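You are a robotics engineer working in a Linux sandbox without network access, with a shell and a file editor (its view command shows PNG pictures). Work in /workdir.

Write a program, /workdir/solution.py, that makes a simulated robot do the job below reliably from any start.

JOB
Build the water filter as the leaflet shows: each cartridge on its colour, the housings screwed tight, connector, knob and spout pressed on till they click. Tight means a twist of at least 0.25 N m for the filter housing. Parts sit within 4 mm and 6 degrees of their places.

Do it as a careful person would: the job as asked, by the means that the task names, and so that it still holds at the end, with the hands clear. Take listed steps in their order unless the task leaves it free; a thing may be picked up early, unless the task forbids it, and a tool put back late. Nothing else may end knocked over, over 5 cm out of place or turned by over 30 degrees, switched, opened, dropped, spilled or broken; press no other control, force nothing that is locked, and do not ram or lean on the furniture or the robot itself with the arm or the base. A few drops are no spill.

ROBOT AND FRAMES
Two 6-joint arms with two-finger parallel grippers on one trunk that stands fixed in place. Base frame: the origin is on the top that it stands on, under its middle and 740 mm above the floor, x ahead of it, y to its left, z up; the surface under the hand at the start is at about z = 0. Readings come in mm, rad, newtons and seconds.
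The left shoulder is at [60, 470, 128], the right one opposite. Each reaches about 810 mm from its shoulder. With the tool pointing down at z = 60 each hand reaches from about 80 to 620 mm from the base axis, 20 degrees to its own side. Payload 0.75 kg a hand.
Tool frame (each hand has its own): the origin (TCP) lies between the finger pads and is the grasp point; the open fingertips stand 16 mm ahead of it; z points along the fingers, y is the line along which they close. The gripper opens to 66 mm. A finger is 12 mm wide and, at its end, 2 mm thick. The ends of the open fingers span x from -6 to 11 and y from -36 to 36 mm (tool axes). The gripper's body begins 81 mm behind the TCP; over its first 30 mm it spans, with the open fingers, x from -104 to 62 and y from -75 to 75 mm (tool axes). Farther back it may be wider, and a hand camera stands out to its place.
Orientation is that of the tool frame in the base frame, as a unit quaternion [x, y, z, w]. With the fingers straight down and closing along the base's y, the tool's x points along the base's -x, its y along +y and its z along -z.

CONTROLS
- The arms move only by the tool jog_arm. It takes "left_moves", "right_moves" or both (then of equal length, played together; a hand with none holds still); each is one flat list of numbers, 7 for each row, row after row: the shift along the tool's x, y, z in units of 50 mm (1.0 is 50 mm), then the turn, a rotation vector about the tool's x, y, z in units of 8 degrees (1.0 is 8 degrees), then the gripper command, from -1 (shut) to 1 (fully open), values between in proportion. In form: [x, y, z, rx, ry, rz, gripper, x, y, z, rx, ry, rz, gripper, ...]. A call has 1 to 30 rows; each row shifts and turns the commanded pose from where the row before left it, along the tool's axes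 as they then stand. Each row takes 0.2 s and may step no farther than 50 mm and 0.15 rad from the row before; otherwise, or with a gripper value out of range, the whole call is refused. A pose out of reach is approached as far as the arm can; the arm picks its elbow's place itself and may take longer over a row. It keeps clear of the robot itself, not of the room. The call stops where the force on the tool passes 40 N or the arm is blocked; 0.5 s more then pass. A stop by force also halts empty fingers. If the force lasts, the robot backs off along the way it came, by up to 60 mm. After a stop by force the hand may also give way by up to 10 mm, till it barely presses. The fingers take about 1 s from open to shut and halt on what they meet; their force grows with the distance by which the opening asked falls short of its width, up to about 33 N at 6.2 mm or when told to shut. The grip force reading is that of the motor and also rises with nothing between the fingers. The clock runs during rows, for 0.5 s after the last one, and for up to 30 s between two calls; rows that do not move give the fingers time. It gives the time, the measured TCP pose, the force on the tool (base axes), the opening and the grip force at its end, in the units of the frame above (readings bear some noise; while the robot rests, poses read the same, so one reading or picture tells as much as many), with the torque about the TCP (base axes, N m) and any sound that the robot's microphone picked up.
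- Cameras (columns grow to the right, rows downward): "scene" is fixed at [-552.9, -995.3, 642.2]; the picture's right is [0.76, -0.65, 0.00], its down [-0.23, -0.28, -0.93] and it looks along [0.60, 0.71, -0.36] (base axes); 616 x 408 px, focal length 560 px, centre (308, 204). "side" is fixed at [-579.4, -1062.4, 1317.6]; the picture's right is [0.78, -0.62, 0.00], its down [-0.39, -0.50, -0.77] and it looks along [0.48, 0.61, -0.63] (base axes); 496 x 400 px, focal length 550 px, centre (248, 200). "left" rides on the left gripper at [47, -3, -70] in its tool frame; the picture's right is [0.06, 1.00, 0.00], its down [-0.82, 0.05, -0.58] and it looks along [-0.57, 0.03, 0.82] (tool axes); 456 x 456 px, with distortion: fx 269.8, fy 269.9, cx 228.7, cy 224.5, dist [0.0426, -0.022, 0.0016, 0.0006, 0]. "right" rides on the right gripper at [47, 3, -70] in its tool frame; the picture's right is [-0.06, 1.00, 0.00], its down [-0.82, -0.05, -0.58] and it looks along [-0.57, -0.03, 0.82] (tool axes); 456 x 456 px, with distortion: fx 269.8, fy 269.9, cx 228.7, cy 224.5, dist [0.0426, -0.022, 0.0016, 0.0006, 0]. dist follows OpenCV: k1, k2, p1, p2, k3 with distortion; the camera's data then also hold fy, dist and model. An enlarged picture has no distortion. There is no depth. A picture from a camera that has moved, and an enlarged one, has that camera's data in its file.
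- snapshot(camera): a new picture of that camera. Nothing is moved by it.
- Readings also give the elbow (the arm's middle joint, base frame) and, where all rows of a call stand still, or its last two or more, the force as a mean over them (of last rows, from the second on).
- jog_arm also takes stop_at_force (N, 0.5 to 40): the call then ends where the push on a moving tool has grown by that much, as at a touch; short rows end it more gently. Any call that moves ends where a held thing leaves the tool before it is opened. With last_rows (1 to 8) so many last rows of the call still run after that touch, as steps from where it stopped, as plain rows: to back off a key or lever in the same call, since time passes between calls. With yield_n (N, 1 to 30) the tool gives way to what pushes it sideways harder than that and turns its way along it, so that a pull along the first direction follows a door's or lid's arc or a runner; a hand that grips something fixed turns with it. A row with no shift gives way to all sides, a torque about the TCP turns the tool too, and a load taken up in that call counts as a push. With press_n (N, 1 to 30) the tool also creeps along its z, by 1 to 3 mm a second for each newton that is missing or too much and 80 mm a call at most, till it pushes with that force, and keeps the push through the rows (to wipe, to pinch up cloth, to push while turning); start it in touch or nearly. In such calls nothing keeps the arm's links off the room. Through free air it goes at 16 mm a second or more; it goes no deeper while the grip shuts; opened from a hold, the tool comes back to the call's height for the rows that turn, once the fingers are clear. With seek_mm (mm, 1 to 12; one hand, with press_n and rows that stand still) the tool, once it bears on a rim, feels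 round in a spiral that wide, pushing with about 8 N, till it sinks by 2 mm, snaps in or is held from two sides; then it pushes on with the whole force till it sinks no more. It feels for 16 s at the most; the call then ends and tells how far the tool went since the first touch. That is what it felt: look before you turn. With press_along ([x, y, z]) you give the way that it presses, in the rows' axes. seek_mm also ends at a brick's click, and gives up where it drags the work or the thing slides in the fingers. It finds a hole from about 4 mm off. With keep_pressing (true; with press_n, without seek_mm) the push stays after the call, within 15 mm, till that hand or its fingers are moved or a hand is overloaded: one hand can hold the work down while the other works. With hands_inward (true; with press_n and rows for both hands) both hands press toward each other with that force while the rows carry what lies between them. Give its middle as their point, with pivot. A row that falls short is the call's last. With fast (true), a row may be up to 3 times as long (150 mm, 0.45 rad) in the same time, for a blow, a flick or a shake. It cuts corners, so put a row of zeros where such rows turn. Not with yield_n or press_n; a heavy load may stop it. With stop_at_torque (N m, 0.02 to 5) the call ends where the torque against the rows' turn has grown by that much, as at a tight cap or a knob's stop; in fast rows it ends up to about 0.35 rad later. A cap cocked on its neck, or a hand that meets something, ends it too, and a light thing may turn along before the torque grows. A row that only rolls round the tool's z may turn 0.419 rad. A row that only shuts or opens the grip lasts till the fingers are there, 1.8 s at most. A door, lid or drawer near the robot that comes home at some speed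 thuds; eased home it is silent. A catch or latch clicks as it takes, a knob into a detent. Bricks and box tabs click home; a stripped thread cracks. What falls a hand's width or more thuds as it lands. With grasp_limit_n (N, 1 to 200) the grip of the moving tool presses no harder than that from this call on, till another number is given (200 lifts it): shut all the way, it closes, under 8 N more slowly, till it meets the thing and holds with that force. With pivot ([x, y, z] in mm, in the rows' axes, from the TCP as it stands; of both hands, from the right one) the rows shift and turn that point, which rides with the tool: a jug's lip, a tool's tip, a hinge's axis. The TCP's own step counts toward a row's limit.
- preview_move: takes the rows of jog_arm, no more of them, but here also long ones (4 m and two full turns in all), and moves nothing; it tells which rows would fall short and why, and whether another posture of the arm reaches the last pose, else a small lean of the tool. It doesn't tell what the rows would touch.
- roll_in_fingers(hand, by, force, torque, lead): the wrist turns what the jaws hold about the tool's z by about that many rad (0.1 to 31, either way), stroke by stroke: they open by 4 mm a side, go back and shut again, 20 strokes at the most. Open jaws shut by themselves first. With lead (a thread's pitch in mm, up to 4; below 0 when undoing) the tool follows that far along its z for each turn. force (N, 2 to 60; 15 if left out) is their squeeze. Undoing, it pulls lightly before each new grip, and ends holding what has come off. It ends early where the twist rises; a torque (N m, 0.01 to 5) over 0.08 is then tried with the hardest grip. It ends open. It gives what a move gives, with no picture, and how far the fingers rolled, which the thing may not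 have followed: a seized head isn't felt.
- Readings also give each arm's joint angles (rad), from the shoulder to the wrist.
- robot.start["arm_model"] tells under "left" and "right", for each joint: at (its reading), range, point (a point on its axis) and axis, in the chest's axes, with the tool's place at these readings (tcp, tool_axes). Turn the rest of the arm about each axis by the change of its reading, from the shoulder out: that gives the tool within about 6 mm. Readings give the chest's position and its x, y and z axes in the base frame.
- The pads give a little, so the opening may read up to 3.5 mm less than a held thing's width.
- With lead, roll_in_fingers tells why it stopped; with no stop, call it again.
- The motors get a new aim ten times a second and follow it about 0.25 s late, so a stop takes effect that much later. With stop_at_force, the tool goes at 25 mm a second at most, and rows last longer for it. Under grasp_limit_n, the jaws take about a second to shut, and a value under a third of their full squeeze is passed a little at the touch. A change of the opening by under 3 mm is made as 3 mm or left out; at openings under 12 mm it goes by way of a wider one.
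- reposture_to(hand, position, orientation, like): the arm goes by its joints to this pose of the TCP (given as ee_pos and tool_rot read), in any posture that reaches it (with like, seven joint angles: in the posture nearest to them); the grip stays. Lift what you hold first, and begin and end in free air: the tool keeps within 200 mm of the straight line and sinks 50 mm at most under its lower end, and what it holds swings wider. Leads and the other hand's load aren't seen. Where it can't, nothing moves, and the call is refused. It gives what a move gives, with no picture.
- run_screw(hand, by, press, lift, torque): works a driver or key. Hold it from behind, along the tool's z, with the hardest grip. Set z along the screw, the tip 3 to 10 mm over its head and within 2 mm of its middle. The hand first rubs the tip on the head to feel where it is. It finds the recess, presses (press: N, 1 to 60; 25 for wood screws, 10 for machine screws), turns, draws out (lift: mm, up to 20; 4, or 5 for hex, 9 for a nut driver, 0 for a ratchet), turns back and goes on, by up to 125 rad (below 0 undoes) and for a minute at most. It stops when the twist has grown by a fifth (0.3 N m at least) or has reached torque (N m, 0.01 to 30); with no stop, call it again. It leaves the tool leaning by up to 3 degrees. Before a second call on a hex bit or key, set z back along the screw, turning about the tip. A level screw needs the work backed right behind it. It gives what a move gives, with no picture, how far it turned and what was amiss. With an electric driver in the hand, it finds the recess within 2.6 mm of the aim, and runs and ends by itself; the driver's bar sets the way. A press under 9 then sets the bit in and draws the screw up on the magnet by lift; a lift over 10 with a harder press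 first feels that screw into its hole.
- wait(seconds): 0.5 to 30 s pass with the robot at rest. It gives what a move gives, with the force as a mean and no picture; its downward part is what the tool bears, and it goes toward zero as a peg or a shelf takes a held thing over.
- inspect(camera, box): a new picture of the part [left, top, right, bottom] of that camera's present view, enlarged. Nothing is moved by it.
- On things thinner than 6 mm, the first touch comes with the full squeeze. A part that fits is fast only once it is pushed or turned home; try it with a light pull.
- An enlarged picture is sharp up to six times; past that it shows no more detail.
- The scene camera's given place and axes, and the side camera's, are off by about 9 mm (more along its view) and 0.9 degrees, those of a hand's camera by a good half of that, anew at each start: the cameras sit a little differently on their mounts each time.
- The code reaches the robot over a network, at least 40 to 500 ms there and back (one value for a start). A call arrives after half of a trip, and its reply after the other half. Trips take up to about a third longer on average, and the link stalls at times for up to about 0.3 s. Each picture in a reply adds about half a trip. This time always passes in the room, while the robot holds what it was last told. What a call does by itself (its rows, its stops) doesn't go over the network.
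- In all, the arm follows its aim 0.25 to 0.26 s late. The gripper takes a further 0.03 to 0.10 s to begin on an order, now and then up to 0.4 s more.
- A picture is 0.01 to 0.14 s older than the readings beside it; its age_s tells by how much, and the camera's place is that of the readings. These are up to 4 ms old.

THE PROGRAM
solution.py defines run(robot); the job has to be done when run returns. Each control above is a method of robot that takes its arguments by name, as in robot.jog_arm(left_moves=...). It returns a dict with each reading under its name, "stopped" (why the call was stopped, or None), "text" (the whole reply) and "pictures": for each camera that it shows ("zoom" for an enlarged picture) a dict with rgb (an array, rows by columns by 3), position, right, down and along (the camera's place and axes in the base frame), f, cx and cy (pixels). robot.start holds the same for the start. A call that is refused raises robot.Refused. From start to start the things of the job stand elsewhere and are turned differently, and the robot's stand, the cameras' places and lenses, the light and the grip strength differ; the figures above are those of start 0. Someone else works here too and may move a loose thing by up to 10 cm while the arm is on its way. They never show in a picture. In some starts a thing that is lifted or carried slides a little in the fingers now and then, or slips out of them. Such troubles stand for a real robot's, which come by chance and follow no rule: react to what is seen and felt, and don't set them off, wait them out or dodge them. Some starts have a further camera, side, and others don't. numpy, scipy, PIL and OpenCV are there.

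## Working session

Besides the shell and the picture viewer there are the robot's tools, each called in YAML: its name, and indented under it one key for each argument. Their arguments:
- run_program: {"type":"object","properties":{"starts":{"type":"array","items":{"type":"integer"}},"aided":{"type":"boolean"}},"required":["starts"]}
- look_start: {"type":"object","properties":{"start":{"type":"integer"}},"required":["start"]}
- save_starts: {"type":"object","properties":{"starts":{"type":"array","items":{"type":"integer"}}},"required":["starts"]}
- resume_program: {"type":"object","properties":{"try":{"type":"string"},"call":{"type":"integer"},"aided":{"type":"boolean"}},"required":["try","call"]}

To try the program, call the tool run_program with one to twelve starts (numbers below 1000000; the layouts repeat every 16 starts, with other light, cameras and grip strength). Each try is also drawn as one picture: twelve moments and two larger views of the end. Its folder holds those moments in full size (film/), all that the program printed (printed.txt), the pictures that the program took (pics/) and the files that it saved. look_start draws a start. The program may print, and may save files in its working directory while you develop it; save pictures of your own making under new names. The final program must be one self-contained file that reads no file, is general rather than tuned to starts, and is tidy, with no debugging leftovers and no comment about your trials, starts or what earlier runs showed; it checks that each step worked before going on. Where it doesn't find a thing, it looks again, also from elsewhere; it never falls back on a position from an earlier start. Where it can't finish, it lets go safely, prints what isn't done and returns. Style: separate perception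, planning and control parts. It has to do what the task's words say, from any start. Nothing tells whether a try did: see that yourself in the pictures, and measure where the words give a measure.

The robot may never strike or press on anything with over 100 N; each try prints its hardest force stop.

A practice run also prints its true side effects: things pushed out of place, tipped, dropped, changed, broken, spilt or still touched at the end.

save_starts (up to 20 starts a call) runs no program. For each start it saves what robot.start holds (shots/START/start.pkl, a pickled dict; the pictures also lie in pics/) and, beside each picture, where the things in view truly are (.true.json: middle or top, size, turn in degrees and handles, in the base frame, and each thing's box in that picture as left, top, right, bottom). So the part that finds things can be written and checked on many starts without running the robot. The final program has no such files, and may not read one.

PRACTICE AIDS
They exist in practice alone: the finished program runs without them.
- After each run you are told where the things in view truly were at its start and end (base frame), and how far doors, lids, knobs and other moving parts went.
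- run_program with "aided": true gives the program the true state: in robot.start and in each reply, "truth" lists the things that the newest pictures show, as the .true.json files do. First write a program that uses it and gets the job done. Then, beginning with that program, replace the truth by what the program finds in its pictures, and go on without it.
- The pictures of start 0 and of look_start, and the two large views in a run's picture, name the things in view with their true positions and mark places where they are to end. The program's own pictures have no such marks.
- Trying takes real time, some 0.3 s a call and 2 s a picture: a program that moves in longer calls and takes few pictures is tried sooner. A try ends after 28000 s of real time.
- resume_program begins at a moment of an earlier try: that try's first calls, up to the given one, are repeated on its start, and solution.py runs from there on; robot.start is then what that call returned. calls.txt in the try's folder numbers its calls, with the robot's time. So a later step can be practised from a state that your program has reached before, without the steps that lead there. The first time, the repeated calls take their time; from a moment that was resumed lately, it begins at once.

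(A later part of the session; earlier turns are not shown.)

```bash
cd /workdir; cat src/c_part_models.py src/d_fitting.py
```

```text
# ======================================================================
# Models: the things on the table
# ======================================================================

WHITE, TABLE, BLACK, GLASS = (190, 190, 190), (105, 105, 105), (28, 28, 28), (112, 122, 132)
GREEN, YELLOW, BLUE = (45, 125, 55), (175, 130, 15), (25, 65, 150)
RED, WOOD, PAPER = (165, 55, 35), (145, 108, 60), (165, 160, 140)
# These look lighter or darker than what is behind them, as the light falls.
CHROME, IVORY = CHANGEFUL = (150, 150, 150), (190, 190, 188)
ANY_COLOUR = (np.nan,) * 3


@dataclass(frozen=True, eq=False)
class Rest:
    """A way to lie on the table, and the height at which the thing then is widest."""
    pose: np.ndarray
    level: float
    has_heading: bool = True
    is_on_table: bool = True


@dataclass(frozen=True, eq=False)
class Grip:
    """A pose of the tool in a part's frame, and how much it is to be avoided."""
    tool: np.ndarray
    width: float
    cost: float


@dataclass(frozen=True, eq=False)
class Kind:
    """A kind of thing. Parts have their axis along z, and the end that goes in first at the origin."""
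    name: str
    shape: list
    hull: list
    rests: list
    grips: list = ()
    is_round: bool = True

    @property
    def middle(self):
        return np.mean([s.frame[:3, 3] for s in self.hull], 0)

    @property
    def size(self):
        return 2 * max(np.linalg.norm(s.frame[:3, 3] - self.middle) + np.hypot(s.half[:2].max(), s.half[2])
                       for s in self.hull)


def standing(level, z=0.0, has_heading=False):
    return Rest(shift(z=z), level, has_heading, z == 0)


def lying(radius, length):
    return Rest(shift(z=radius) @ about(1, np.pi / 2) @ shift(z=-length / 2), radius)


def upside_down(length, level):
    return Rest(shift(z=length) @ about(1, np.pi), level, False)


def grips(point, pad, width, costs, flip_cost=0.0, azimuth=0.0):
    """Grips that put the point between the pads, `pad` mm ahead of the TCP.

    `costs` lists the slopes (deg) at which the fingers point down the part's axis. The camera is
    on the lower side of the hand, or on the upper side in the flipped grips.
    """
    return [Grip(about(2, azimuth * DEG) @ shift(*point) @ about(1, (90 + slope) * DEG) @ about(2, flip)
                 @ shift(-3, 0, -pad), width, cost + extra)
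            for slope, cost in costs.items() for flip, extra in ((0, 0), (np.pi, flip_cost))
            if extra is not None and not (flip and slope == 90)]


SLAB_TOP, COLLAR_TOP = 34.1, 50.1
COLLARS = {YELLOW: (-105, 0), BLACK: (-20, 0), BLUE: (65, 0)}
INLET, OUTLET, VALVE = (-167, 0), (162, 22), (135, -24)


def base_shape():
    solids = [block([-188.5, -48.5, 2], [188.5, 48.5, 32.2], WHITE), block([-186, -46, 2], [186, 46, SLAB_TOP], WHITE)]
    for z in (7.2, SLAB_TOP - 5.7):
        corners = lattice([-184.3, 184.3], [-44.3, 44.3], z)[[0, 1, 3, 2]]
        solids += [rod(5.7, corners[k], corners[k - 1], WHITE) for k in range(4)]
    for colour, at in COLLARS.items():
        shaded = tuple(np.array(colour) * 0.3 + 40)
        solids += [tube(23, SLAB_TOP, COLLAR_TOP, WHITE, 19.6, at), tube(6, SLAB_TOP, 55.7, colour, 0, at),
                   tube(19.7, SLAB_TOP, COLLAR_TOP - 0.02, shaded, 19.59, at, rims=False),
                   tube(19.6, SLAB_TOP, SLAB_TOP + 0.5, shaded, 0, at, rims=False),
                   block([at[0] - 33, -50.3, 8], [at[0] + 33, -48, 26.5], colour)]
    return solids + [tube(10.9, SLAB_TOP, 49.8, GREEN, 6.2, INLET), tube(6.2, SLAB_TOP, 49, GREEN, 0, INLET, rims=False),
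                     tube(5.3, SLAB_TOP, 49.01, BLACK, 0, INLET),
                     tube(10.8, SLAB_TOP, 53, CHROME, 0, OUTLET), tube(5.4, SLAB_TOP, 53.01, CHROME, 0, OUTLET),
                     tube(9.8, SLAB_TOP, 39.8, BLACK, 0, VALVE), tube(4.1, 39.8, 52.3, CHROME, 0, VALVE)]


def spout_shape():
    bend = [(34 * (1 - np.cos(a)), 0, 120 + 34 * np.sin(a)) for a in np.linspace(0, 163 * DEG, 9)]
    line = [(0, 0, 43)] + bend
    return [tube(5, 0, 17, CHROME), tube(9, 17, 43, CHROME)] + [rod(5, a, b, CHROME) for a, b in zip(line, line[1:])]


def cartridge(name, colour):
    shape = [tube(18, 0, 6.5, WHITE), tube(17.8, 6.5, 89.8, colour), tube(18, 89.8, 95.3, WHITE, 6.9),
             tube(6.9, 89.8, 90.3, BLACK, rims=False)]
    costs = {90: 0, 75: 0.2, 60: 0.5, 45: 0.9, 30: 1.5}
    return Kind(name, shape, [tube(18, 0, 95.3, colour)], [standing(94), lying(18, 95.3)],
                grips((0, 0, 76), 8, 36, costs, 1.5))


BASE = Kind("filter base", base_shape(),
            [block([-190, -50, 0], [190, 50, SLAB_TOP], WHITE)]
            + [tube(r, SLAB_TOP, z, WHITE, 0, at) for r, z, at in [(11, 50, INLET), (11, 53, OUTLET), (10, 52, VALVE)]
               + [(23, COLLAR_TOP, at) for at in COLLARS.values()] + [(6, 56, at) for at in COLLARS.values()]],
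            [standing(40, has_heading=True)], is_round=False)

RING_SHAPE = [tube(29.6, 0.05, 4.8, RED, 24.2)]
RING = Kind("sealing ring", RING_SHAPE, RING_SHAPE, [standing(4), standing(18, z=14)],
            [grip for wall in (26.85, -26.85) for pad, extra in ((12, 0), (15.6, 2)) for grip in
             grips((0, wall, 2.5), pad, 5.3, {90: extra, 75: extra + 0.5, 60: extra + 1.2, 45: extra + 2.5}, 1.5)])

CARTRIDGES = {YELLOW: cartridge("sediment cartridge", YELLOW), BLACK: cartridge("carbon cartridge", BLACK),
              BLUE: cartridge("mineral cartridge", BLUE)}

HOUSING_SHAPE = [tube(28.7, 0, 12.2, WHITE, 27), tube(27, 12.2, 82.2, GLASS, rims=False), tube(28.1, 82.2, 100, WHITE),
                 tube(26.2, 100, 102, WHITE)]
HOUSING = Kind("filter housing", HOUSING_SHAPE, [tube(28.5, 0, 102, WHITE)],
               [lying(28.3, 102), standing(100), upside_down(102, 100)],
               grips((0, 0, 66), 3, 54, {60: 0.8, 50: 0.3, 40: 0}, 1.2)
               + grips((0, 0, 66), 3, 54, {30: 0, 20: 0.2, 10: 0.5, 0: 0.8, -45: 1})
               + grips((0, 0, 56), 11, 54, {20: 2.5, 0: 2.5, -20: 2.5})
               + grips((0, 0, 90), 3, 56, {90: 0, 75: 0.3}))
SCREWING_GRIP = Grip(shift(z=91) @ about(1, np.pi), 56, 0)
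THREAD_PITCH, THREAD_LENGTH = 3.0, 6 * np.pi

KNOB = Kind("flow knob", [tube(14.3, 0, 18.7, BLACK)], [tube(14.3, 0, 21, BLACK)], [standing(12), lying(14.3, 21)],
            grips((0, 0, 12), 8, 28, {90: 0, 75: 0.4, 60: 1, 45: 2}, 1.0))

CONNECTOR_SHAPE = [tube(4.1, 0, 0.8, IVORY), tube(5, 0.8, 14, IVORY), tube(9.4, 14, 30, GREEN), tube(7.5, 30, 32, GREEN),
                   tube(4.6, 32, 37, IVORY), *cone((5.8, 4.6), 37, 43, IVORY), *cone((5.8, 4.1), 43, 49.5, IVORY),
                   tube(4.0, 49.5, 50, IVORY)]
CONNECTOR = Kind("hose connector", CONNECTOR_SHAPE,
                 [tube(5, 0, 14, WHITE), tube(9.4, 14, 32, GREEN), tube(5, 32, 50, WHITE)], [lying(9.4, 50), standing(30)],
                 grips((0, 0, 23), 11, 19, {90: 0, 75: 0.1, 60: 0.6, 50: 0.2, 40: 0, 30: 0.2, 20: 0.8, 0: 0})
                 + [Grip(shift(z=25) @ about(1, np.pi / 2) @ about(2, side * np.pi / 2) @ shift(-4, 0, -11), 50, 1.5)
                    for side in (1, -1)])

SPOUT = Kind("filter spout", spout_shape(), spout_shape(),
             [Rest(shift(-20, side * -80, 10.5) @ about(0, side * -92 * DEG), 7) for side in (1, -1)],
             grips((0, 0, 126), 3, 10, {90: 0, 75: 0.3, 105: 0.4, 60: 0.8}, None)
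             + grips((-34, 0, 154), 9, 10, {90: 0.5, 75: 0.5, 60: 0.6}, 0.0, 180)
             + grips((-58, 0, 144), 9, 10, {45: 1, 30: 1, 15: 1}, 0.0, 180)
             + [grip for azimuth in range(-120, 121, 30) for grip in
                grips((0, 0, 64), 9, 10, {45: 1.8, 30: 1.5}, 0.5, azimuth)]
             + [grip for azimuth in (90, -90) for grip in
                grips((0, 0, 32), 11, 18, {40: 1.5, 30: 1.5, 15: 1.5, 0: 1.5}, 0.5, azimuth)], is_round=False)

BOARD_SHAPE = [block([-35, -125, 0], [35, 125, 5], WOOD)] + [block([x - 2, -125, 5], [x + 2, 125, 14], WOOD)
                                                             for x in (-12, 12)]
BOARD = Kind("ribbed board", BOARD_SHAPE, BOARD_SHAPE, [standing(8, has_heading=True)], is_round=False)

HOLDER_HULL = [block([-35, -75, 0], [35, 75, 25], WOOD)]
HOLDER = Kind("spout holder", HOLDER_HULL + [tube(5.5, 24, 25.01, BLACK, at=(0, -40))], HOLDER_HULL,
              [standing(24, has_heading=True)], is_round=False)
SPOUT_IN_HOLDER = shift(0, 45, 4)

LEAFLET_SHAPE = placed([block([-210, 0, 0], [210, 2, 297], PAPER)], about(0, -28 * DEG))
LEAFLET = Kind("leaflet", LEAFLET_SHAPE, LEAFLET_SHAPE + [block([-210, 0.54 * z, 0], [210, 192, z], PAPER)
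                                                          for z in (65, 130, 195, 262)], [], is_round=False)
# What a leaning leaflet covers of the table, as seen from the front.
LEAFLET_FOOT = Kind("foot of a leaflet", [block([-210, 0, 0], [210, 90, 1], PAPER)],
                    [block([-210, 0, 0], [210, 25, 1], PAPER)], [standing(0, has_heading=True)], is_round=False)


@dataclass(frozen=True, eq=False)
class Step:
    """Where a part goes on the base, and how hard it is pushed there (N).

    The heights are the part's when it is home, when it is let go, when it meets the mouth of its
    seat and when it is clear of all that stands there.
    """
    kind: Kind
    at: tuple
    home: float
    let_go: float
    mouth: float
    clear: float
    push: float = 7.0
    clicks: bool = False
    yaw: float = 0.0

    def pose(self, height):
        return flat(*self.at, self.yaw, height)


# The leaflet's order. The middle collar comes first, while there is most room beside it.
COLOURS = (BLACK, YELLOW, BLUE)
STEPS = ([Step(RING, COLLARS[colour], SLAB_TOP, 54.2, 56.0, 56.0) for colour in COLOURS]
         + [Step(CARTRIDGES[colour], COLLARS[colour], SLAB_TOP, SLAB_TOP, 55.7, 55.7, 9) for colour in COLOURS]
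         + [Step(HOUSING, COLLARS[colour], 39.0, 48.0, COLLAR_TOP, 129.5) for colour in COLOURS]
         + [Step(KNOB, VALVE, 40.0, 40.0, 52.3, 52.3, 32, True), Step(CONNECTOR, INLET, 36.0, 36.0, 50.0, 50.0, 32, True),
            Step(SPOUT, OUTLET, 36.0, 36.0, 53.0, 53.0, 24, True, -90 * DEG)])

# A hand with its fingers half open, for the other hand to keep off.
HAND_HULL = [block([-14, -35, -20], [19, 35, FINGERTIP], BLACK), block([-24, -46, -67], [28, 46, -20], BLACK),
             block([-24, -79, -95], [28, 79, -67], BLACK), block([28, -16, -95], [66, 16, -63], BLACK),
             block([-117, -28, -140], [-24, 28, -88], BLACK), tube(48, -235, -85, BLACK)]

# The pole between the arms, and what the arms stand on.
FURNITURE = [tube(48, 0, 60, BLACK), tube(40, 60, 135, BLACK), rod(24, (0, 0, 100), (-160, 0, 570), BLACK)] + [
    tube(radius, low, high, BLACK, at=shoulder[:2])
    for shoulder in SHOULDERS.values() for radius, low, high in ((110, 0, 25), (80, 25, 90), (55, 90, 170))]
# The robot keeps its hands out of these, going by its readings.
GUARDED = [tube(120, 0, 89, BLACK, at=shoulder[:2]) for shoulder in SHOULDERS.values()]

# ======================================================================
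# Perception: fitting shapes to the edges in pictures
# ======================================================================

# How much thicker or thinner than its model a thing may look, which mustn't be taken for a change of distance.
SWELLING = 0.15


def picture_pose(picture):
    u, _, vt = np.linalg.svd(np.c_[picture["right"], picture["down"], picture["along"]])
    return pose(u @ vt, picture["position"])


class View:
    """A picture of a hand camera, with the readings at which it was taken."""

    def __init__(self, picture, linkage, joints, opening):
        self.linkage, self.joints, self.opening = linkage, joints, opening
        self.focal = np.array([picture["f"], picture.get("fy", picture["f"])])
        self.centre = np.array([picture["cx"], picture["cy"]]) - 0.5
        self.lens = np.array(picture.get("dist", np.zeros(5)))
        self.rgb = np.asarray(picture["rgb"], np.uint8)
        self.size = np.array(self.rgb.shape[1::-1])
        self.image = cv2.GaussianBlur(self.rgb.astype(np.float32), (0, 0), 0.7)
        self.locate()

    def locate(self):
        """Place the camera, and mask the fingers, by the arm's present calibration."""
        self.tool = self.linkage.true_tool(self.joints)
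        self.pose = self.tool @ self.linkage.camera_mount()
        self.from_world = inverse(self.pose)
        fingers = np.zeros(self.rgb.shape[:2], np.uint8)
        for side, k in itertools.product((1, -1), range(len(FINGER_SECTIONS) - 1)):
            corners = carry(self.tool, finger_corners(self.opening, side, FINGER_SECTIONS[k:k + 2]))
            cv2.fillConvexPoly(fingers, cv2.convexHull(self.project(corners).round().astype(np.int32)), 1)
        rim = self.focal[0] * (0.012 if self.linkage.calibrated else 0.09)
        self.clear = cv2.distanceTransform(1 - fingers, cv2.DIST_L2, 3) > rim

    def pixels(self, points):
        """Pixels of points given in the camera's frame."""
        x = points[..., :2] / np.maximum(points[..., 2:], 1.0)
        k1, k2, p1, p2, _ = self.lens
        near = np.clip(x, -1, 1)
        r2, xy = (near ** 2).sum(-1, keepdims=True), near[..., :1] * near[..., 1:]
        x = x * (1 + k1 * r2 + k2 * r2 ** 2) + 2 * xy * [p1, p2] + (r2 + 2 * near ** 2) * [p2, p1]
        return np.clip(x * self.focal + self.centre, -2e4, 2e4)

    def project(self, points):
        return self.pixels(carry(self.from_world, points))

    def shows(self, pixels, border=2):
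        inside = ((pixels >= border) & (pixels <= self.size - 1 - border)).all(-1)
        at = np.clip(pixels.round().astype(int), 0, self.size - 1)
        return inside & self.clear[at[..., 1], at[..., 0]]

    def meets_table(self, rays):
        ways = rays @ self.pose[:3, :3].T
        x = self.pose[0, 3] + ways[:, 0] * self.pose[2, 3] / np.maximum(-ways[:, 2], 1e-6)
        return (ways[:, 2] < -0.1) & (x > -70) & (x < 730)

    def sample(self, pixels, image=None):
        image = self.image if image is None else image
        at = pixels.astype(np.float32)
        return cv2.remap(image, at[..., 0], at[..., 1], cv2.INTER_LINEAR, borderMode=cv2.BORDER_REPLICATE)


def outline(solid, step):
    """Points and tangents along the edges of a solid that is given in the camera's frame."""
    eye, half = -solid.frame[:3, 3] @ solid.frame[:3, :3], solid.half
    points, tangents = [np.zeros((0, 3))], [np.zeros((0, 3))]

    def add_line(a, b):
        n = max(1, int(np.linalg.norm(b - a) / step))
        points.append(a + (b - a) * (np.arange(n)[:, None] + 0.5) / n)
        tangents.append(np.tile(unit(b - a), (n, 1)))

    if not solid.is_round:
        for axis, i, j in itertools.product(range(3), (1, -1), (1, -1)):
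            add_line(half * np.roll([-1, i, j], axis), half * np.roll([1, i, j], axis))
    else:
        for radius, z in itertools.product((solid.radius, solid.bore), (-half[2], half[2])):
            if radius and solid.rims:
                points.append(circle(radius, z, max(8, int(2 * np.pi * radius / step))))
                tangents.append(points[-1][:, [1, 0, 2]] * [-1, 1, 0] / radius)
        away = np.hypot(eye[0], eye[1])
        for side in (1, -1) if away > solid.radius else ():
            a = np.arctan2(eye[1], eye[0]) + side * np.arccos(solid.radius / away)
            foot = solid.radius * np.array([np.cos(a), np.sin(a), 0])
            add_line(foot - half[2] * UP, foot + half[2] * UP)
    return carry(solid.frame, np.vstack(points)), np.vstack(tangents) @ solid.frame[:3, :3].T


@dataclass
class Edges:
    """Edge points that a view should show, with the change of colour along their outward normals."""
    points: np.ndarray
    pixels: np.ndarray
    normals: np.ndarray
    contrast: np.ndarray
    shiny: np.ndarray


def in_front_of(others, rays):
    """Those of the solids (camera frame) that any of the rays may meet."""
    if not others:
        return []
    centres = np.array([s.frame[:3, 3] for s in others])
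    sizes = np.array([np.linalg.norm(s.half) for s in others])
    along = np.maximum(centres @ rays.T, 0).max(1)
    return [s for s, met in zip(others, (centres ** 2).sum(1) - along ** 2 < (sizes + 3) ** 2) if met]


def telling_colour(a, b):
    """The mix of channels that tells the colours a from b, even with one of them in shadow."""
    brighter = np.log(np.linalg.norm(a, axis=1, keepdims=True) / np.linalg.norm(b, axis=1, keepdims=True))
    return unit(a) - unit(b) + unit(unit(a) + unit(b)) * (brighter - np.clip(brighter, -0.3, 0.3))


def expected_edges(view, solids, others, most=260):
    """The visible edges of the solids (base frame) among the others; None if there are too few."""
    solids, others = placed(solids, view.from_world), placed(others, view.from_world)
    span = 2 * max(np.linalg.norm(s.half) for s in solids)
    spacing = [max(min(5 * np.linalg.norm(s.frame[:3, 3]) / view.focal[0], span / 16), span / 120) for s in solids]
    outlines = [outline(s, step) for s, step in zip(solids, spacing)]
    points, tangents = map(np.vstack, zip(*outlines))
    owner = np.repeat(np.arange(len(solids)), [len(p) for p, _ in outlines])
    keep = np.flatnonzero((points[:, 2] > 20) & view.shows(view.pixels(points), 3))
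    if len(keep) < 12:
        return None
    keep = keep[::1 + len(keep) // (4 * most)]
    points, tangents, owner = points[keep], tangents[keep], owner[keep]
    depth = np.linalg.norm(points, axis=1)
    across = unit(np.cross(points, tangents)) * depth[:, None] / 1500
    scene = solids + in_front_of(others, unit(points))
    rays = unit(np.vstack([points + across, points - across]))
    hit, which = cast(scene, rays)
    which[(which < 0) & ~view.meets_table(rays)] = -2
    hit, which = hit.reshape(2, -1), which.reshape(2, -1)
    colours = np.array([ANY_COLOUR if s.colour in CHANGEFUL else s.colour for s in scene] + [ANY_COLOUR, TABLE], float)
    contrast = telling_colour(*colours[which])
    alike = np.linalg.norm(contrast, axis=1) < 0.08
    stands_out = np.abs(np.minimum(hit[0], 1e4) - np.minimum(hit[1], 1e4)) > 8
    own = which == owner
    keep = np.where(own, np.abs(hit - depth) < 5, hit > depth - 0.6).all(0)
    keep &= (own[0] != own[1]) & (stands_out | ~alike)
    if keep.sum() < 10:
        return None
    contrast[alike] = np.nan
    outward = np.where(own[0], -1, 1)[:, None]
    points, tangents, across, contrast = (a[keep] for a in (points, tangents, outward * across, outward * contrast))
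    pixels = view.pixels(points)
    normals = unit(view.pixels(points + 0.1 * tangents) - pixels)[:, ::-1] * [-1, 1]
    normals *= np.sign(((view.pixels(points + across) - pixels) * normals).sum(1))[:, None]
    return Edges(points, pixels, normals, unit(contrast), np.isnan(colours[owner[keep], :1]))


def match_edges(view, edges, reach):
    """For each expected edge point: how many pixels off the picture has it, and how clearly."""
    offsets = np.linspace(-1, 1, 33) * (reach + 1)
    lines = edges.pixels[:, None] + offsets[:, None] * edges.normals[:, None]
    ahead, behind = (view.sample(lines + side * edges.normals[:, None]) for side in (1, -1))
    change = ahead - behind
    unsigned = np.isnan(edges.contrast[:, :1])
    strength = np.where(unsigned, np.linalg.norm(change, axis=2),
                        np.einsum("nkc,nc->nk", change, np.nan_to_num(edges.contrast)))
    peak = view.shows(lines)
    peak[:, 1:-1] &= (strength[:, 1:-1] >= strength[:, :-2]) & (strength[:, 1:-1] > strength[:, 2:])
    clarity = peak * np.clip((strength / ((ahead + behind).mean(2) / 2 + 30) - 0.04) / 0.14, 0, 1)
    # Highlights on chrome are stronger than its outline, so there the outermost clear edge counts.
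    farther_out = np.maximum.accumulate(clarity[:, :1:-1], 1)[:, ::-1]
    merit = np.where(edges.shiny, clarity[:, 1:-1] * (1 - 0.8 * farther_out),
                     np.sqrt(np.maximum(peak * strength, 0))[:, 1:-1]) * np.exp(-0.5 * (offsets[1:-1] / reach) ** 2)
    i, j = np.arange(len(merit)), merit.argmax(1) + 1
    a, b, c = strength[i, j - 1], strength[i, j], strength[i, j + 1]
    fraction = 0.5 * np.clip((a - c) / np.minimum(a - 2 * b + c, -1e-6), -1, 1)
    return offsets[j] + fraction * (offsets[1] - offsets[0]), clarity[i, j]


def edge_slopes(view, edges, centre):
    """Pixels that the edges move for a shift of the shape, a turn about the centre (base axes) and a swelling."""
    moved = view.pixels(edges.points[:, None] + 0.01 * view.from_world[:3, :3].T) - edges.pixels[:, None]
    slopes = np.einsum("nkc,nc->nk", moved, edges.normals) / 0.01
    return np.c_[slopes, np.cross(carry(view.pose, edges.points) - centre, slopes), np.linalg.norm(slopes, axis=1)]


@dataclass
class Fit:
    pose: np.ndarray
    score: float = 0.0
    count: int = 0
    information: np.ndarray = field(default_factory=lambda: np.zeros((6, 6)))
    likeness: float = 0.0

    @property
    def merit(self):
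        return self.score * max(self.likeness, 0.0)


def slack(shift_mm, turn_deg, axes=np.eye(3), pivot=(0, 0, 0)):
    """Information matrix of a guess that may be off by so much along and about the axes.

    The turns are about the pivot, which is given from the guess's origin.
    """
    spread = np.r_[np.broadcast_to(shift_mm, 3), np.broadcast_to(turn_deg, 3) * DEG]
    at_pivot = np.eye(6)
    at_pivot[:3, 3:] = np.cross(np.eye(3), pivot).T
    local = np.kron(np.eye(2), axes.T) @ at_pivot / spread[:, None]
    return local.T @ local


def keep_depth(view, point, frame, spread):
    """Information matrix that keeps a point of the thing in that frame at its distance from the camera."""
    return slack((50, 50, spread), 90, swing(UP, unit(point - view.pose[:3, 3])), point - frame[:3, 3])


def fit_shape(views, solids, guess, prior, others=(), reaches=(7, 4, 2, 1.5)):
    """Move the shape from the guess till its edges lie on those of the views.

    The reaches, in pixels of an unenlarged picture, say how far to search in each round.
    """
    result = Fit(guess)
    for reach in reaches:
        found = []
        for view in views:
            edges = expected_edges(view, placed(solids, result.pose), others)
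            if edges is not None:
                scale = max(1.0, view.focal[0] / 350)
                off, clarity = match_edges(view, edges, reach * scale)
                found.append(np.c_[edge_slopes(view, edges, result.pose[:3, 3]) / scale, off / scale, clarity])
        if not found:
            return Fit(guess)
        found = np.vstack(found)
        slopes, off, clarity = found[:, :7], found[:, 7], found[:, 8]
        pull, step = np.r_[prior @ difference(guess, result.pose), 0], np.zeros(7)
        for width in reach / np.array([1, 1.5, 2, 3]):
            weights = clarity / (1 + ((off - slopes @ step) / width) ** 2) ** 2
            weights *= min(1.0, 150 * len(views) / len(off)) / max(1.0, width) ** 2
            information = (slopes.T * weights) @ slopes
            step = np.linalg.solve(information + block_diag(prior, SWELLING ** -2), (slopes.T * weights) @ off + pull)
        score = np.mean(clarity * (np.abs(off - slopes @ step) < 1))
        result = Fit(nudged(result.pose, step[:6]), score, len(off), information[:6, :6])
    return result
```

```bash
cd /workdir; cat src/e_calibration.py src/f_finding.py src/f_scene.py
```

```text
# ======================================================================
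# Perception: calibrating the arms on the filter base
# ======================================================================


class Calibration:
    """Finds the errors of both arms, and the base's place, from how the base appears to the hands."""

    def __init__(self, linkages):
        self.linkages = list(linkages)
        self.sightings = {linkage: [] for linkage in self.linkages}
        self.base = None

    def begin(self, views):
        """Find the base in the view that shows it best, and then in the others."""
        sightings = []
        for view in views:
            fit = spot_base(view)
            sightings.append((fit.merit * min(fit.count / 140, 1), view, fit))
            if sightings[-1][0] > 0.55:
                break
        merit, best_view, fit = max(sightings, key=lambda sighting: sighting[0])
        if merit < 0.3:
            raise Trouble("the base isn't to be seen")
        self.base = fit.pose
        self.add(best_view, fit)
        for view in views:
            if view is not best_view:
                self.use(view)

    def use(self, view):
        """Improve the calibration by the view, if that shows the base clearly."""
        view.locate()
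        if view.shows(view.project(carry(self.base, SLAB_TOP * UP))):
            fit = spot_base(view, self.base)
            if fit.score > 0.6 and fit.likeness > 0.35 and fit.count > 80:
                self.add(view, fit)

    def add(self, view, fit):
        into_camera = np.kron(np.eye(2), view.from_world[:3, :3])
        covariance = np.linalg.inv(into_camera @ fit.information @ into_camera.T + slack(50, 20))
        covariance += np.linalg.inv(slack(0.2, 0.06))
        weights = np.linalg.cholesky(np.linalg.inv(covariance)).T
        self.sightings[view.linkage].append((view.joints, view.from_world @ fit.pose, weights))
        self.solve()

    def misfits(self, linkage, base):
        joints, seen, weights = map(np.array, zip(*self.sightings[linkage]))
        predicted = inverse(linkage.true_tool(joints) @ linkage.camera_mount()) @ base
        turns = turn_vector(predicted[:, :3, :3] @ seen[:, :3, :3].transpose(0, 2, 1))
        return np.einsum("nij,nj->ni", weights, np.c_[predicted[:, :3, 3] - seen[:, :3, 3], turns])

    def solve(self):
        arms = [linkage for linkage in self.linkages if self.sightings[linkage]]

        def residuals(x):
            self.base = flat(x[0], x[1], x[2] * DEG)
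            out = [x[3:]]
            for linkage, errors in zip(arms, x[3:].reshape(len(arms), -1)):
                linkage.errors = linkage.EXPECTED + errors * linkage.SPREAD
                misfit = self.misfits(linkage, self.base)
                out.append((misfit / (1 + (misfit ** 2).sum(1, keepdims=True) / 20) ** 0.4).ravel())
            return np.concatenate(out)

        start = [self.base[:2, 3], [heading(self.base) / DEG]] + [(k.errors - k.EXPECTED) / k.SPREAD for k in arms]
        residuals(least_squares(residuals, np.concatenate(start), ftol=1e-3, max_nfev=12).x)


# ======================================================================
# Perception: finding things
# ======================================================================

CELL = 3.0
WHOLE_TABLE = np.array([[-30, -660], [690, 690]])


def colour_features(rgb):
    """Brightness and two colour differences, such that light and colour cast only add to them."""
    r, g, b = np.moveaxis(np.log(np.asarray(rgb, np.float32) + 25), -1, 0)
    return np.stack([(r + g + b) / 3, 0.9 * (r - g), 0.7 * (b - (r + g) / 2)], -1)


def covered(view, solids):
    """Mask of the pixels that the solids take up."""
    mask = np.zeros(view.rgb.shape[:2], np.uint8)
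    for s in solids:
        if s.is_round:
            corners = np.vstack([circle(s.radius + 1, z) for z in (-s.half[2], s.half[2])])
        else:
            corners = lattice(*(np.linspace(-h, h, 5) for h in s.half + 1))
        points = carry(view.from_world @ s.frame, corners)
        points = points[points[:, 2] > 10]
        if len(points):
            cv2.fillConvexPoly(mask, cv2.convexHull(view.pixels(points).round().astype(np.int32)), 1)
    return mask


def overhead(views, level, region, known):
    """The plane at that height as the views show it, the bare table being zero."""
    xs, ys = (np.arange(low, high, CELL) for low, high in region.T)
    cells = np.stack([*np.meshgrid(xs, ys, indexing="ij"), np.full((len(xs), len(ys)), level)], -1)
    total, weight = np.zeros(cells.shape, np.float32), np.zeros(cells.shape[:2], np.float32)
    for view in views:
        pixels = view.project(cells)
        seen = view.shows(pixels)
        if seen.sum() > 50:
            seen &= view.sample(pixels, covered(view, known)) == 0
        if seen.sum() <= 50:
            continue
        features = colour_features(view.sample(pixels))
        share = seen * (300 / np.linalg.norm(cells - view.pose[:3, 3], axis=-1)) ** 4
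        total += share[..., None] * (features - np.median(features[seen], 0))
        weight += share
    return cells, total / np.maximum(weight, 1e-6)[..., None]


def solid_features(solids, which):
    return colour_features(np.array([s.colour for s in solids] + [TABLE])[which])


def template(kind, frame):
    """The thing seen from above, with a mask of it and a margin around it."""
    steps = np.arange(-int(kind.size / 2 / CELL) - 6, int(kind.size / 2 / CELL) + 7) * CELL
    rays = unit(lattice(steps, steps, -4000))
    lowered = shift(z=-4000) @ frame
    _, which = cast(placed(kind.shape, lowered), rays)
    inside = (cast(placed(kind.hull, lowered), rays)[1] >= 0).reshape(len(steps), -1)
    mask = cv2.distanceTransform((~inside).astype(np.uint8), cv2.DIST_L2, 3) < np.clip(kind.size / 4, 9, 18) / CELL
    features = solid_features(kind.shape, which).reshape(*mask.shape, 3)
    return cv2.GaussianBlur(features, (0, 0), 0.8), mask.astype(np.float32)


def resemblance(picture, features, mask, yaw):
    """Correlation of the picture with the turned template, at each cell; faint contrast counts less."""
    middle = (len(mask) - 1) / 2
    turning = cv2.getRotationMatrix2D((middle, middle), yaw / DEG, 1)
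    mask = cv2.warpAffine(mask, turning, mask.shape)
    features = cv2.warpAffine(features, turning, mask.shape, borderMode=cv2.BORDER_REPLICATE)
    features -= np.einsum("ijc,ij->c", features, mask) / mask.sum()
    energy = np.einsum("ijc,ijc,ij", features, features, mask)

    def summed(image, kernel):
        return cv2.filter2D(image, -1, kernel, borderType=cv2.BORDER_CONSTANT)

    agreement = sum(summed(picture[..., c], features[..., c] * mask) for c in range(3))
    variance = summed((picture ** 2).sum(-1), mask) - (summed(picture, mask) ** 2).sum(-1) / mask.sum()
    return agreement / np.sqrt(energy * (np.maximum(variance, 0) + 0.25 * energy))


def guesses(kind, rest, views, region, known, count):
    """The poses in which the thing best matches the view from above."""
    margin = kind.size / 2 + 18
    cells, picture = overhead(views, rest.level, region + [[-margin], [margin]], known)
    features, mask = template(kind, rest.pose)
    yaws = np.arange(0, 360, 15 if kind.size < 130 else 7.5) * DEG if rest.has_heading else [0.0]
    scores = np.array([resemblance(picture, features, mask, yaw) for yaw in yaws])
    best = scores.max(0) * ((cells[..., :2] >= region[0]) & (cells[..., :2] <= region[1])).all(-1)
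    found = []
    while len(found) < count and best.max() > 0.25:
        i, j = np.unravel_index(best.argmax(), best.shape)
        found.append(flat(*cells[i, j, :2], yaws[scores[:, i, j].argmax()]))
        best[np.linalg.norm(cells - cells[i, j], axis=-1) < min(kind.size / 2, 45)] = 0
    turns = np.arange(0, 360, 180 if kind.size > 70 else 45) * DEG if rest.has_heading else [0.0]
    return [place @ about(2, angle) @ rest.pose for place in found for angle in turns]


def likeness(view, solids, others):
    """Correlation between the colours that the view shows on and around the solids, and those expected."""
    solids, others = placed(solids, view.from_world), placed(others, view.from_world)
    corners = np.vstack([carry(s.frame, lattice(*np.outer(s.half, [-1, 1]))) for s in solids])
    spots = np.clip(corners[:, :2] / np.maximum(corners[:, 2:], 10), -1, 1)
    low, high = spots.min(0), spots.max(0)
    rays = unit(lattice(*np.linspace(low - (high - low) / 6, high + (high - low) / 6, 36).T, 1))
    scene = solids + in_front_of(others, rays)
    _, which = cast(scene, rays)
    own = (which >= 0) & (which < len(solids))
    pixels = view.pixels(100 * rays)
    near = cv2.dilate(own.reshape(36, 36).astype(np.uint8), np.ones((9, 9))).ravel() > 0
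    use = near & view.shows(pixels)
    if (use & own).sum() < 12:
        return 0.0
    expected, seen = solid_features(scene, which[use]), colour_features(view.sample(pixels[use][None])[0])
    expected, seen = expected - expected.mean(0), seen - seen.mean(0)
    energy = (expected ** 2).sum() + 1e-6
    return (expected * seen).sum() / np.sqrt(energy * ((seen ** 2).sum() + 0.1 * energy))


def views_of(kind, frame, views, others, count=3):
    """The views that show the thing best: whole, large and not hidden."""
    points = carry(frame, surface_points(kind.hull))
    merits = []
    for view in views:
        local = carry(view.from_world, points)
        shown = view.shows(view.pixels(local)) & (local[:, 2] > 20)
        if others and shown.any():
            shown &= cast(placed(others, view.from_world), unit(local))[0] > np.linalg.norm(local, axis=1) - 15
        merits.append((shown.mean() > 0.25) * shown.mean() ** 2 * view.focal[0] / np.linalg.norm(local.mean(0)))
    return [views[k] for k in np.argsort(merits)[::-1][:count] if merits[k] > 0]


def surface_points(solids):
    """Points spread through the solids, a little under their surface."""
    def section(s):
        if s.is_round:
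            return np.vstack([circle((s.radius + s.bore) / 2, 0, 3) * bool(s.bore), circle(0.88 * s.radius, 0, 8)])
        return lattice(*np.outer(s.half[:2], [-0.85, 0, 0.85]), 0)

    return np.vstack([carry(s.frame, section(s) + z * s.half[2] * UP) for s in solids for z in (-0.9, 0, 0.9)])


def resting_slack(kind, frame, shift_mm):
    """How far a thing that rests on something may be from the pose."""
    upright_and_round = kind.is_round and abs(frame[2, 2]) > 0.9
    return slack((shift_mm, shift_mm, 1.5), (0.4, 0.4, 0.01 if upright_and_round else shift_mm * 1.5),
                 pivot=frame[:3, :3] @ kind.middle)


def judge(kind, views, guess, prior, others, reaches=(7, 4, 2, 1.5)):
    """Fit the thing from the guess, and rate the fit by its edges and its colours."""
    result = fit_shape(views, kind.shape, guess, prior, others, reaches)
    if result.count:
        result.likeness = np.mean([likeness(view, placed(kind.shape, result.pose), others) for view in views])
    if kind is SPOUT:
        # Chrome takes its colours from what is around it.
        result.likeness = (result.likeness + 0.6) / 2
    return result


def candidates(kind, views, others, hiding, region, count):
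    """Fits of the kind, in all its ways to rest, within the region."""
    fits = []
    for rest in kind.rests:
        for guess in guesses(kind, rest, views, region, hiding, count):
            best_views = views_of(kind, guess, views, others)
            if best_views:
                fits.append(judge(kind, best_views, guess, resting_slack(kind, guess, 6), others))
    return fits


def spot_base(view, expected=None):
    """The best fit of the base in one view of an arm that may be well off its readings."""
    wide = (14, 10, 7, 4, 2, 1.5)
    fits = [Fit(expected)] if expected is None else [judge(BASE, [view], expected, slack(12, 3), FURNITURE, wide)]
    if fits[0].score < 0.68:
        region = WHOLE_TABLE if expected is None else expected[:2, 3] + [[-70], [70]]
        fits += [judge(BASE, [view], guess, slack(20, (5, 5, 8)), FURNITURE, wide)
                 for guess in guesses(BASE, BASE.rests[0], [view], region, FURNITURE, 2)
                 if expected is None or guess[:3, 0] @ expected[:3, 0] > 0.9]
    return max(fits, key=lambda fit: fit.merit * min(fit.count / 140, 1))


# ======================================================================
# Perception: what stands where
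# ======================================================================

# Kinds that look alike are sought together. The plainest come first, and hide from the later ones.
SEARCH_ORDER = [[RING], [BOARD], [HOLDER], list(CARTRIDGES.values()), [HOUSING], [CONNECTOR], [KNOB]]
LEAST_MERIT = {RING: 0.18, BOARD: 0.2, HOLDER: 0.2, HOUSING: 0.16, CONNECTOR: 0.18, KNOB: 0.38, SPOUT: 0.2,
               BASE: 0.3, **{kind: 0.4 for kind in CARTRIDGES.values()}}
WALL = block([715, -1200, 0], [900, 1200, 1200], WHITE)
AROUND_POLE = tube(54, 0, 150, BLACK)


@dataclass(eq=False)
class Thing:
    kind: Kind
    pose: np.ndarray

    @property
    def shape(self):
        return placed(self.kind.shape, self.pose)

    @property
    def hull(self):
        return placed(self.kind.hull, self.pose)

    @property
    def middle(self):
        return carry(self.pose, self.kind.middle)


def unexplored(low, high):
    """Room for whatever may stand on the table between these values of y."""
    return [block([-60, low, 0], [760, high, 175], BLACK), block([440, low, 0], [760, high, 280], BLACK)]


class Scene:
    """The things on the table. Mounted parts count as part of the base."""

    def __init__(self):
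        self.base = Thing(BASE, None)
        self.things = []
        self.mounted = {}
        self.fences = unexplored(-1000, 1000)

    def of_kind(self, kind):
        return [thing for thing in self.things if thing.kind is kind]

    def missing(self, kind):
        count = len(self.of_kind(kind)) + sum(step.kind is kind for step in self.mounted)
        return (3 if kind in (RING, HOUSING) else 1) - count

    def shapes(self, *without):
        return FURNITURE + [s for thing in self.things if thing not in without for s in thing.shape]

    def hulls(self, *without):
        return FURNITURE + [s for thing in self.things if thing not in without for s in thing.hull]

    def obstacles(self, *without):
        return self.hulls(*without) + self.fences + [WALL, AROUND_POLE]

    def mount(self, step, height):
        """Note that the step's part sits at that height on the base, or with None that it doesn't."""
        self.mounted.pop(step, None)
        if height is not None:
            self.mounted[step] = Thing(step.kind, step.pose(height))
        parts = self.mounted.values()
        self.base.kind = replace(BASE, shape=BASE.shape + [s for part in parts for s in part.shape],
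                                 hull=BASE.hull + [s for part in parts for s in part.hull])

    def accept(self, found):
        """Add those of the (kind, fit) pairs that are clear enough, still missing and not inside another thing."""
        old, new = self.hulls(), []
        for kind, fit in sorted(found, key=lambda pair: -pair[1].merit):
            points = carry(fit.pose, surface_points(kind.hull))
            has_room = distance_to(old, points).min() > -4 and distance_to(new, points).min() > 5
            has_room &= all(np.linalg.norm(other.middle - points.mean(0)) > 18 for other in self.of_kind(kind))
            if fit.merit > LEAST_MERIT[kind] and self.missing(kind) > 0 and has_room:
                self.things.append(Thing(kind, fit.pose))
                new += self.things[-1].hull
        return bool(new)

    def seek(self, kinds, views, region=WHOLE_TABLE):
        if SPOUT in kinds and self.missing(SPOUT) > 0:
            self.seek_spout_in_holder(views)
        while any(self.missing(kind) > 0 for kind in kinds):
            carriers = self.of_kind(BOARD) if RING in kinds else self.of_kind(RING) if BOARD in kinds else []
            found = [(kind, fit) for kind in kinds if self.missing(kind) > 0 for fit in
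                     candidates(kind, views, self.shapes(), self.hulls(*carriers), region, 4 if kind.size > 70 else 9)]
            if not self.accept(found):
                break

    def seek_spout_in_holder(self, views):
        for holder in self.of_kind(HOLDER):
            places = [holder.pose @ about(2, side) @ SPOUT_IN_HOLDER for side in (0, np.pi)]
            fits = []
            for place, yaw in itertools.product(places, np.arange(0, 360, 15) * DEG):
                guess = place @ about(2, yaw) @ about(1, 2 * DEG)
                best_views = views_of(SPOUT, guess, views, self.shapes(), 4)
                fits.append(fit_shape(best_views, SPOUT.shape, guess, slack(2, (2, 2, 10)), self.shapes(), (5, 3, 1.5)))
            best = max(fits, key=lambda fit: fit.score)
            if best.score > 0.4:
                self.things.append(Thing(SPOUT, best.pose))

    def seek_leaflet(self, views):
        fits = [judge(LEAFLET, views_of(LEAFLET, guess, views, [], 6), guess, slack((25, 25, 1), (0.5, 0.5, 4)),
                      self.shapes(), (20, 14, 10, 7, 4, 2)) for guess in
                guesses(LEAFLET_FOOT, LEAFLET_FOOT.rests[0], views, np.array([[380, -450], [650, 450]]), self.hulls(), 4)]
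        best = max(fits, key=lambda fit: fit.merit, default=Fit(None))
        if best.score > 0.5:
            self.things.append(Thing(LEAFLET, best.pose))

    def explore(self, views):
        """Find what is still missing, but for the spout, which takes a closer look."""
        if not self.of_kind(LEAFLET):
            self.seek_leaflet(views)
        for kinds in SEARCH_ORDER:
            self.seek(kinds, views)

    def fence_off(self):
        """Keep the arms off the table to both sides of the job's things."""
        ys = [thing.middle[1] for thing in self.things]
        right, left = min(min(ys), -250), max(max(ys), 400)
        self.fences = [block([170, -1000, 0], [760, right - 100, 32], BLACK), block([-60, left + 100, 0], [760, 1000, 32], BLACK),
                       *placed(unexplored(-1000, right - 230), shift(230)), *unexplored(left + 230, 1000)]
        if not self.of_kind(LEAFLET):
            self.fences.append(block([500, -250, 0], [760, 400, 270], PAPER))
```

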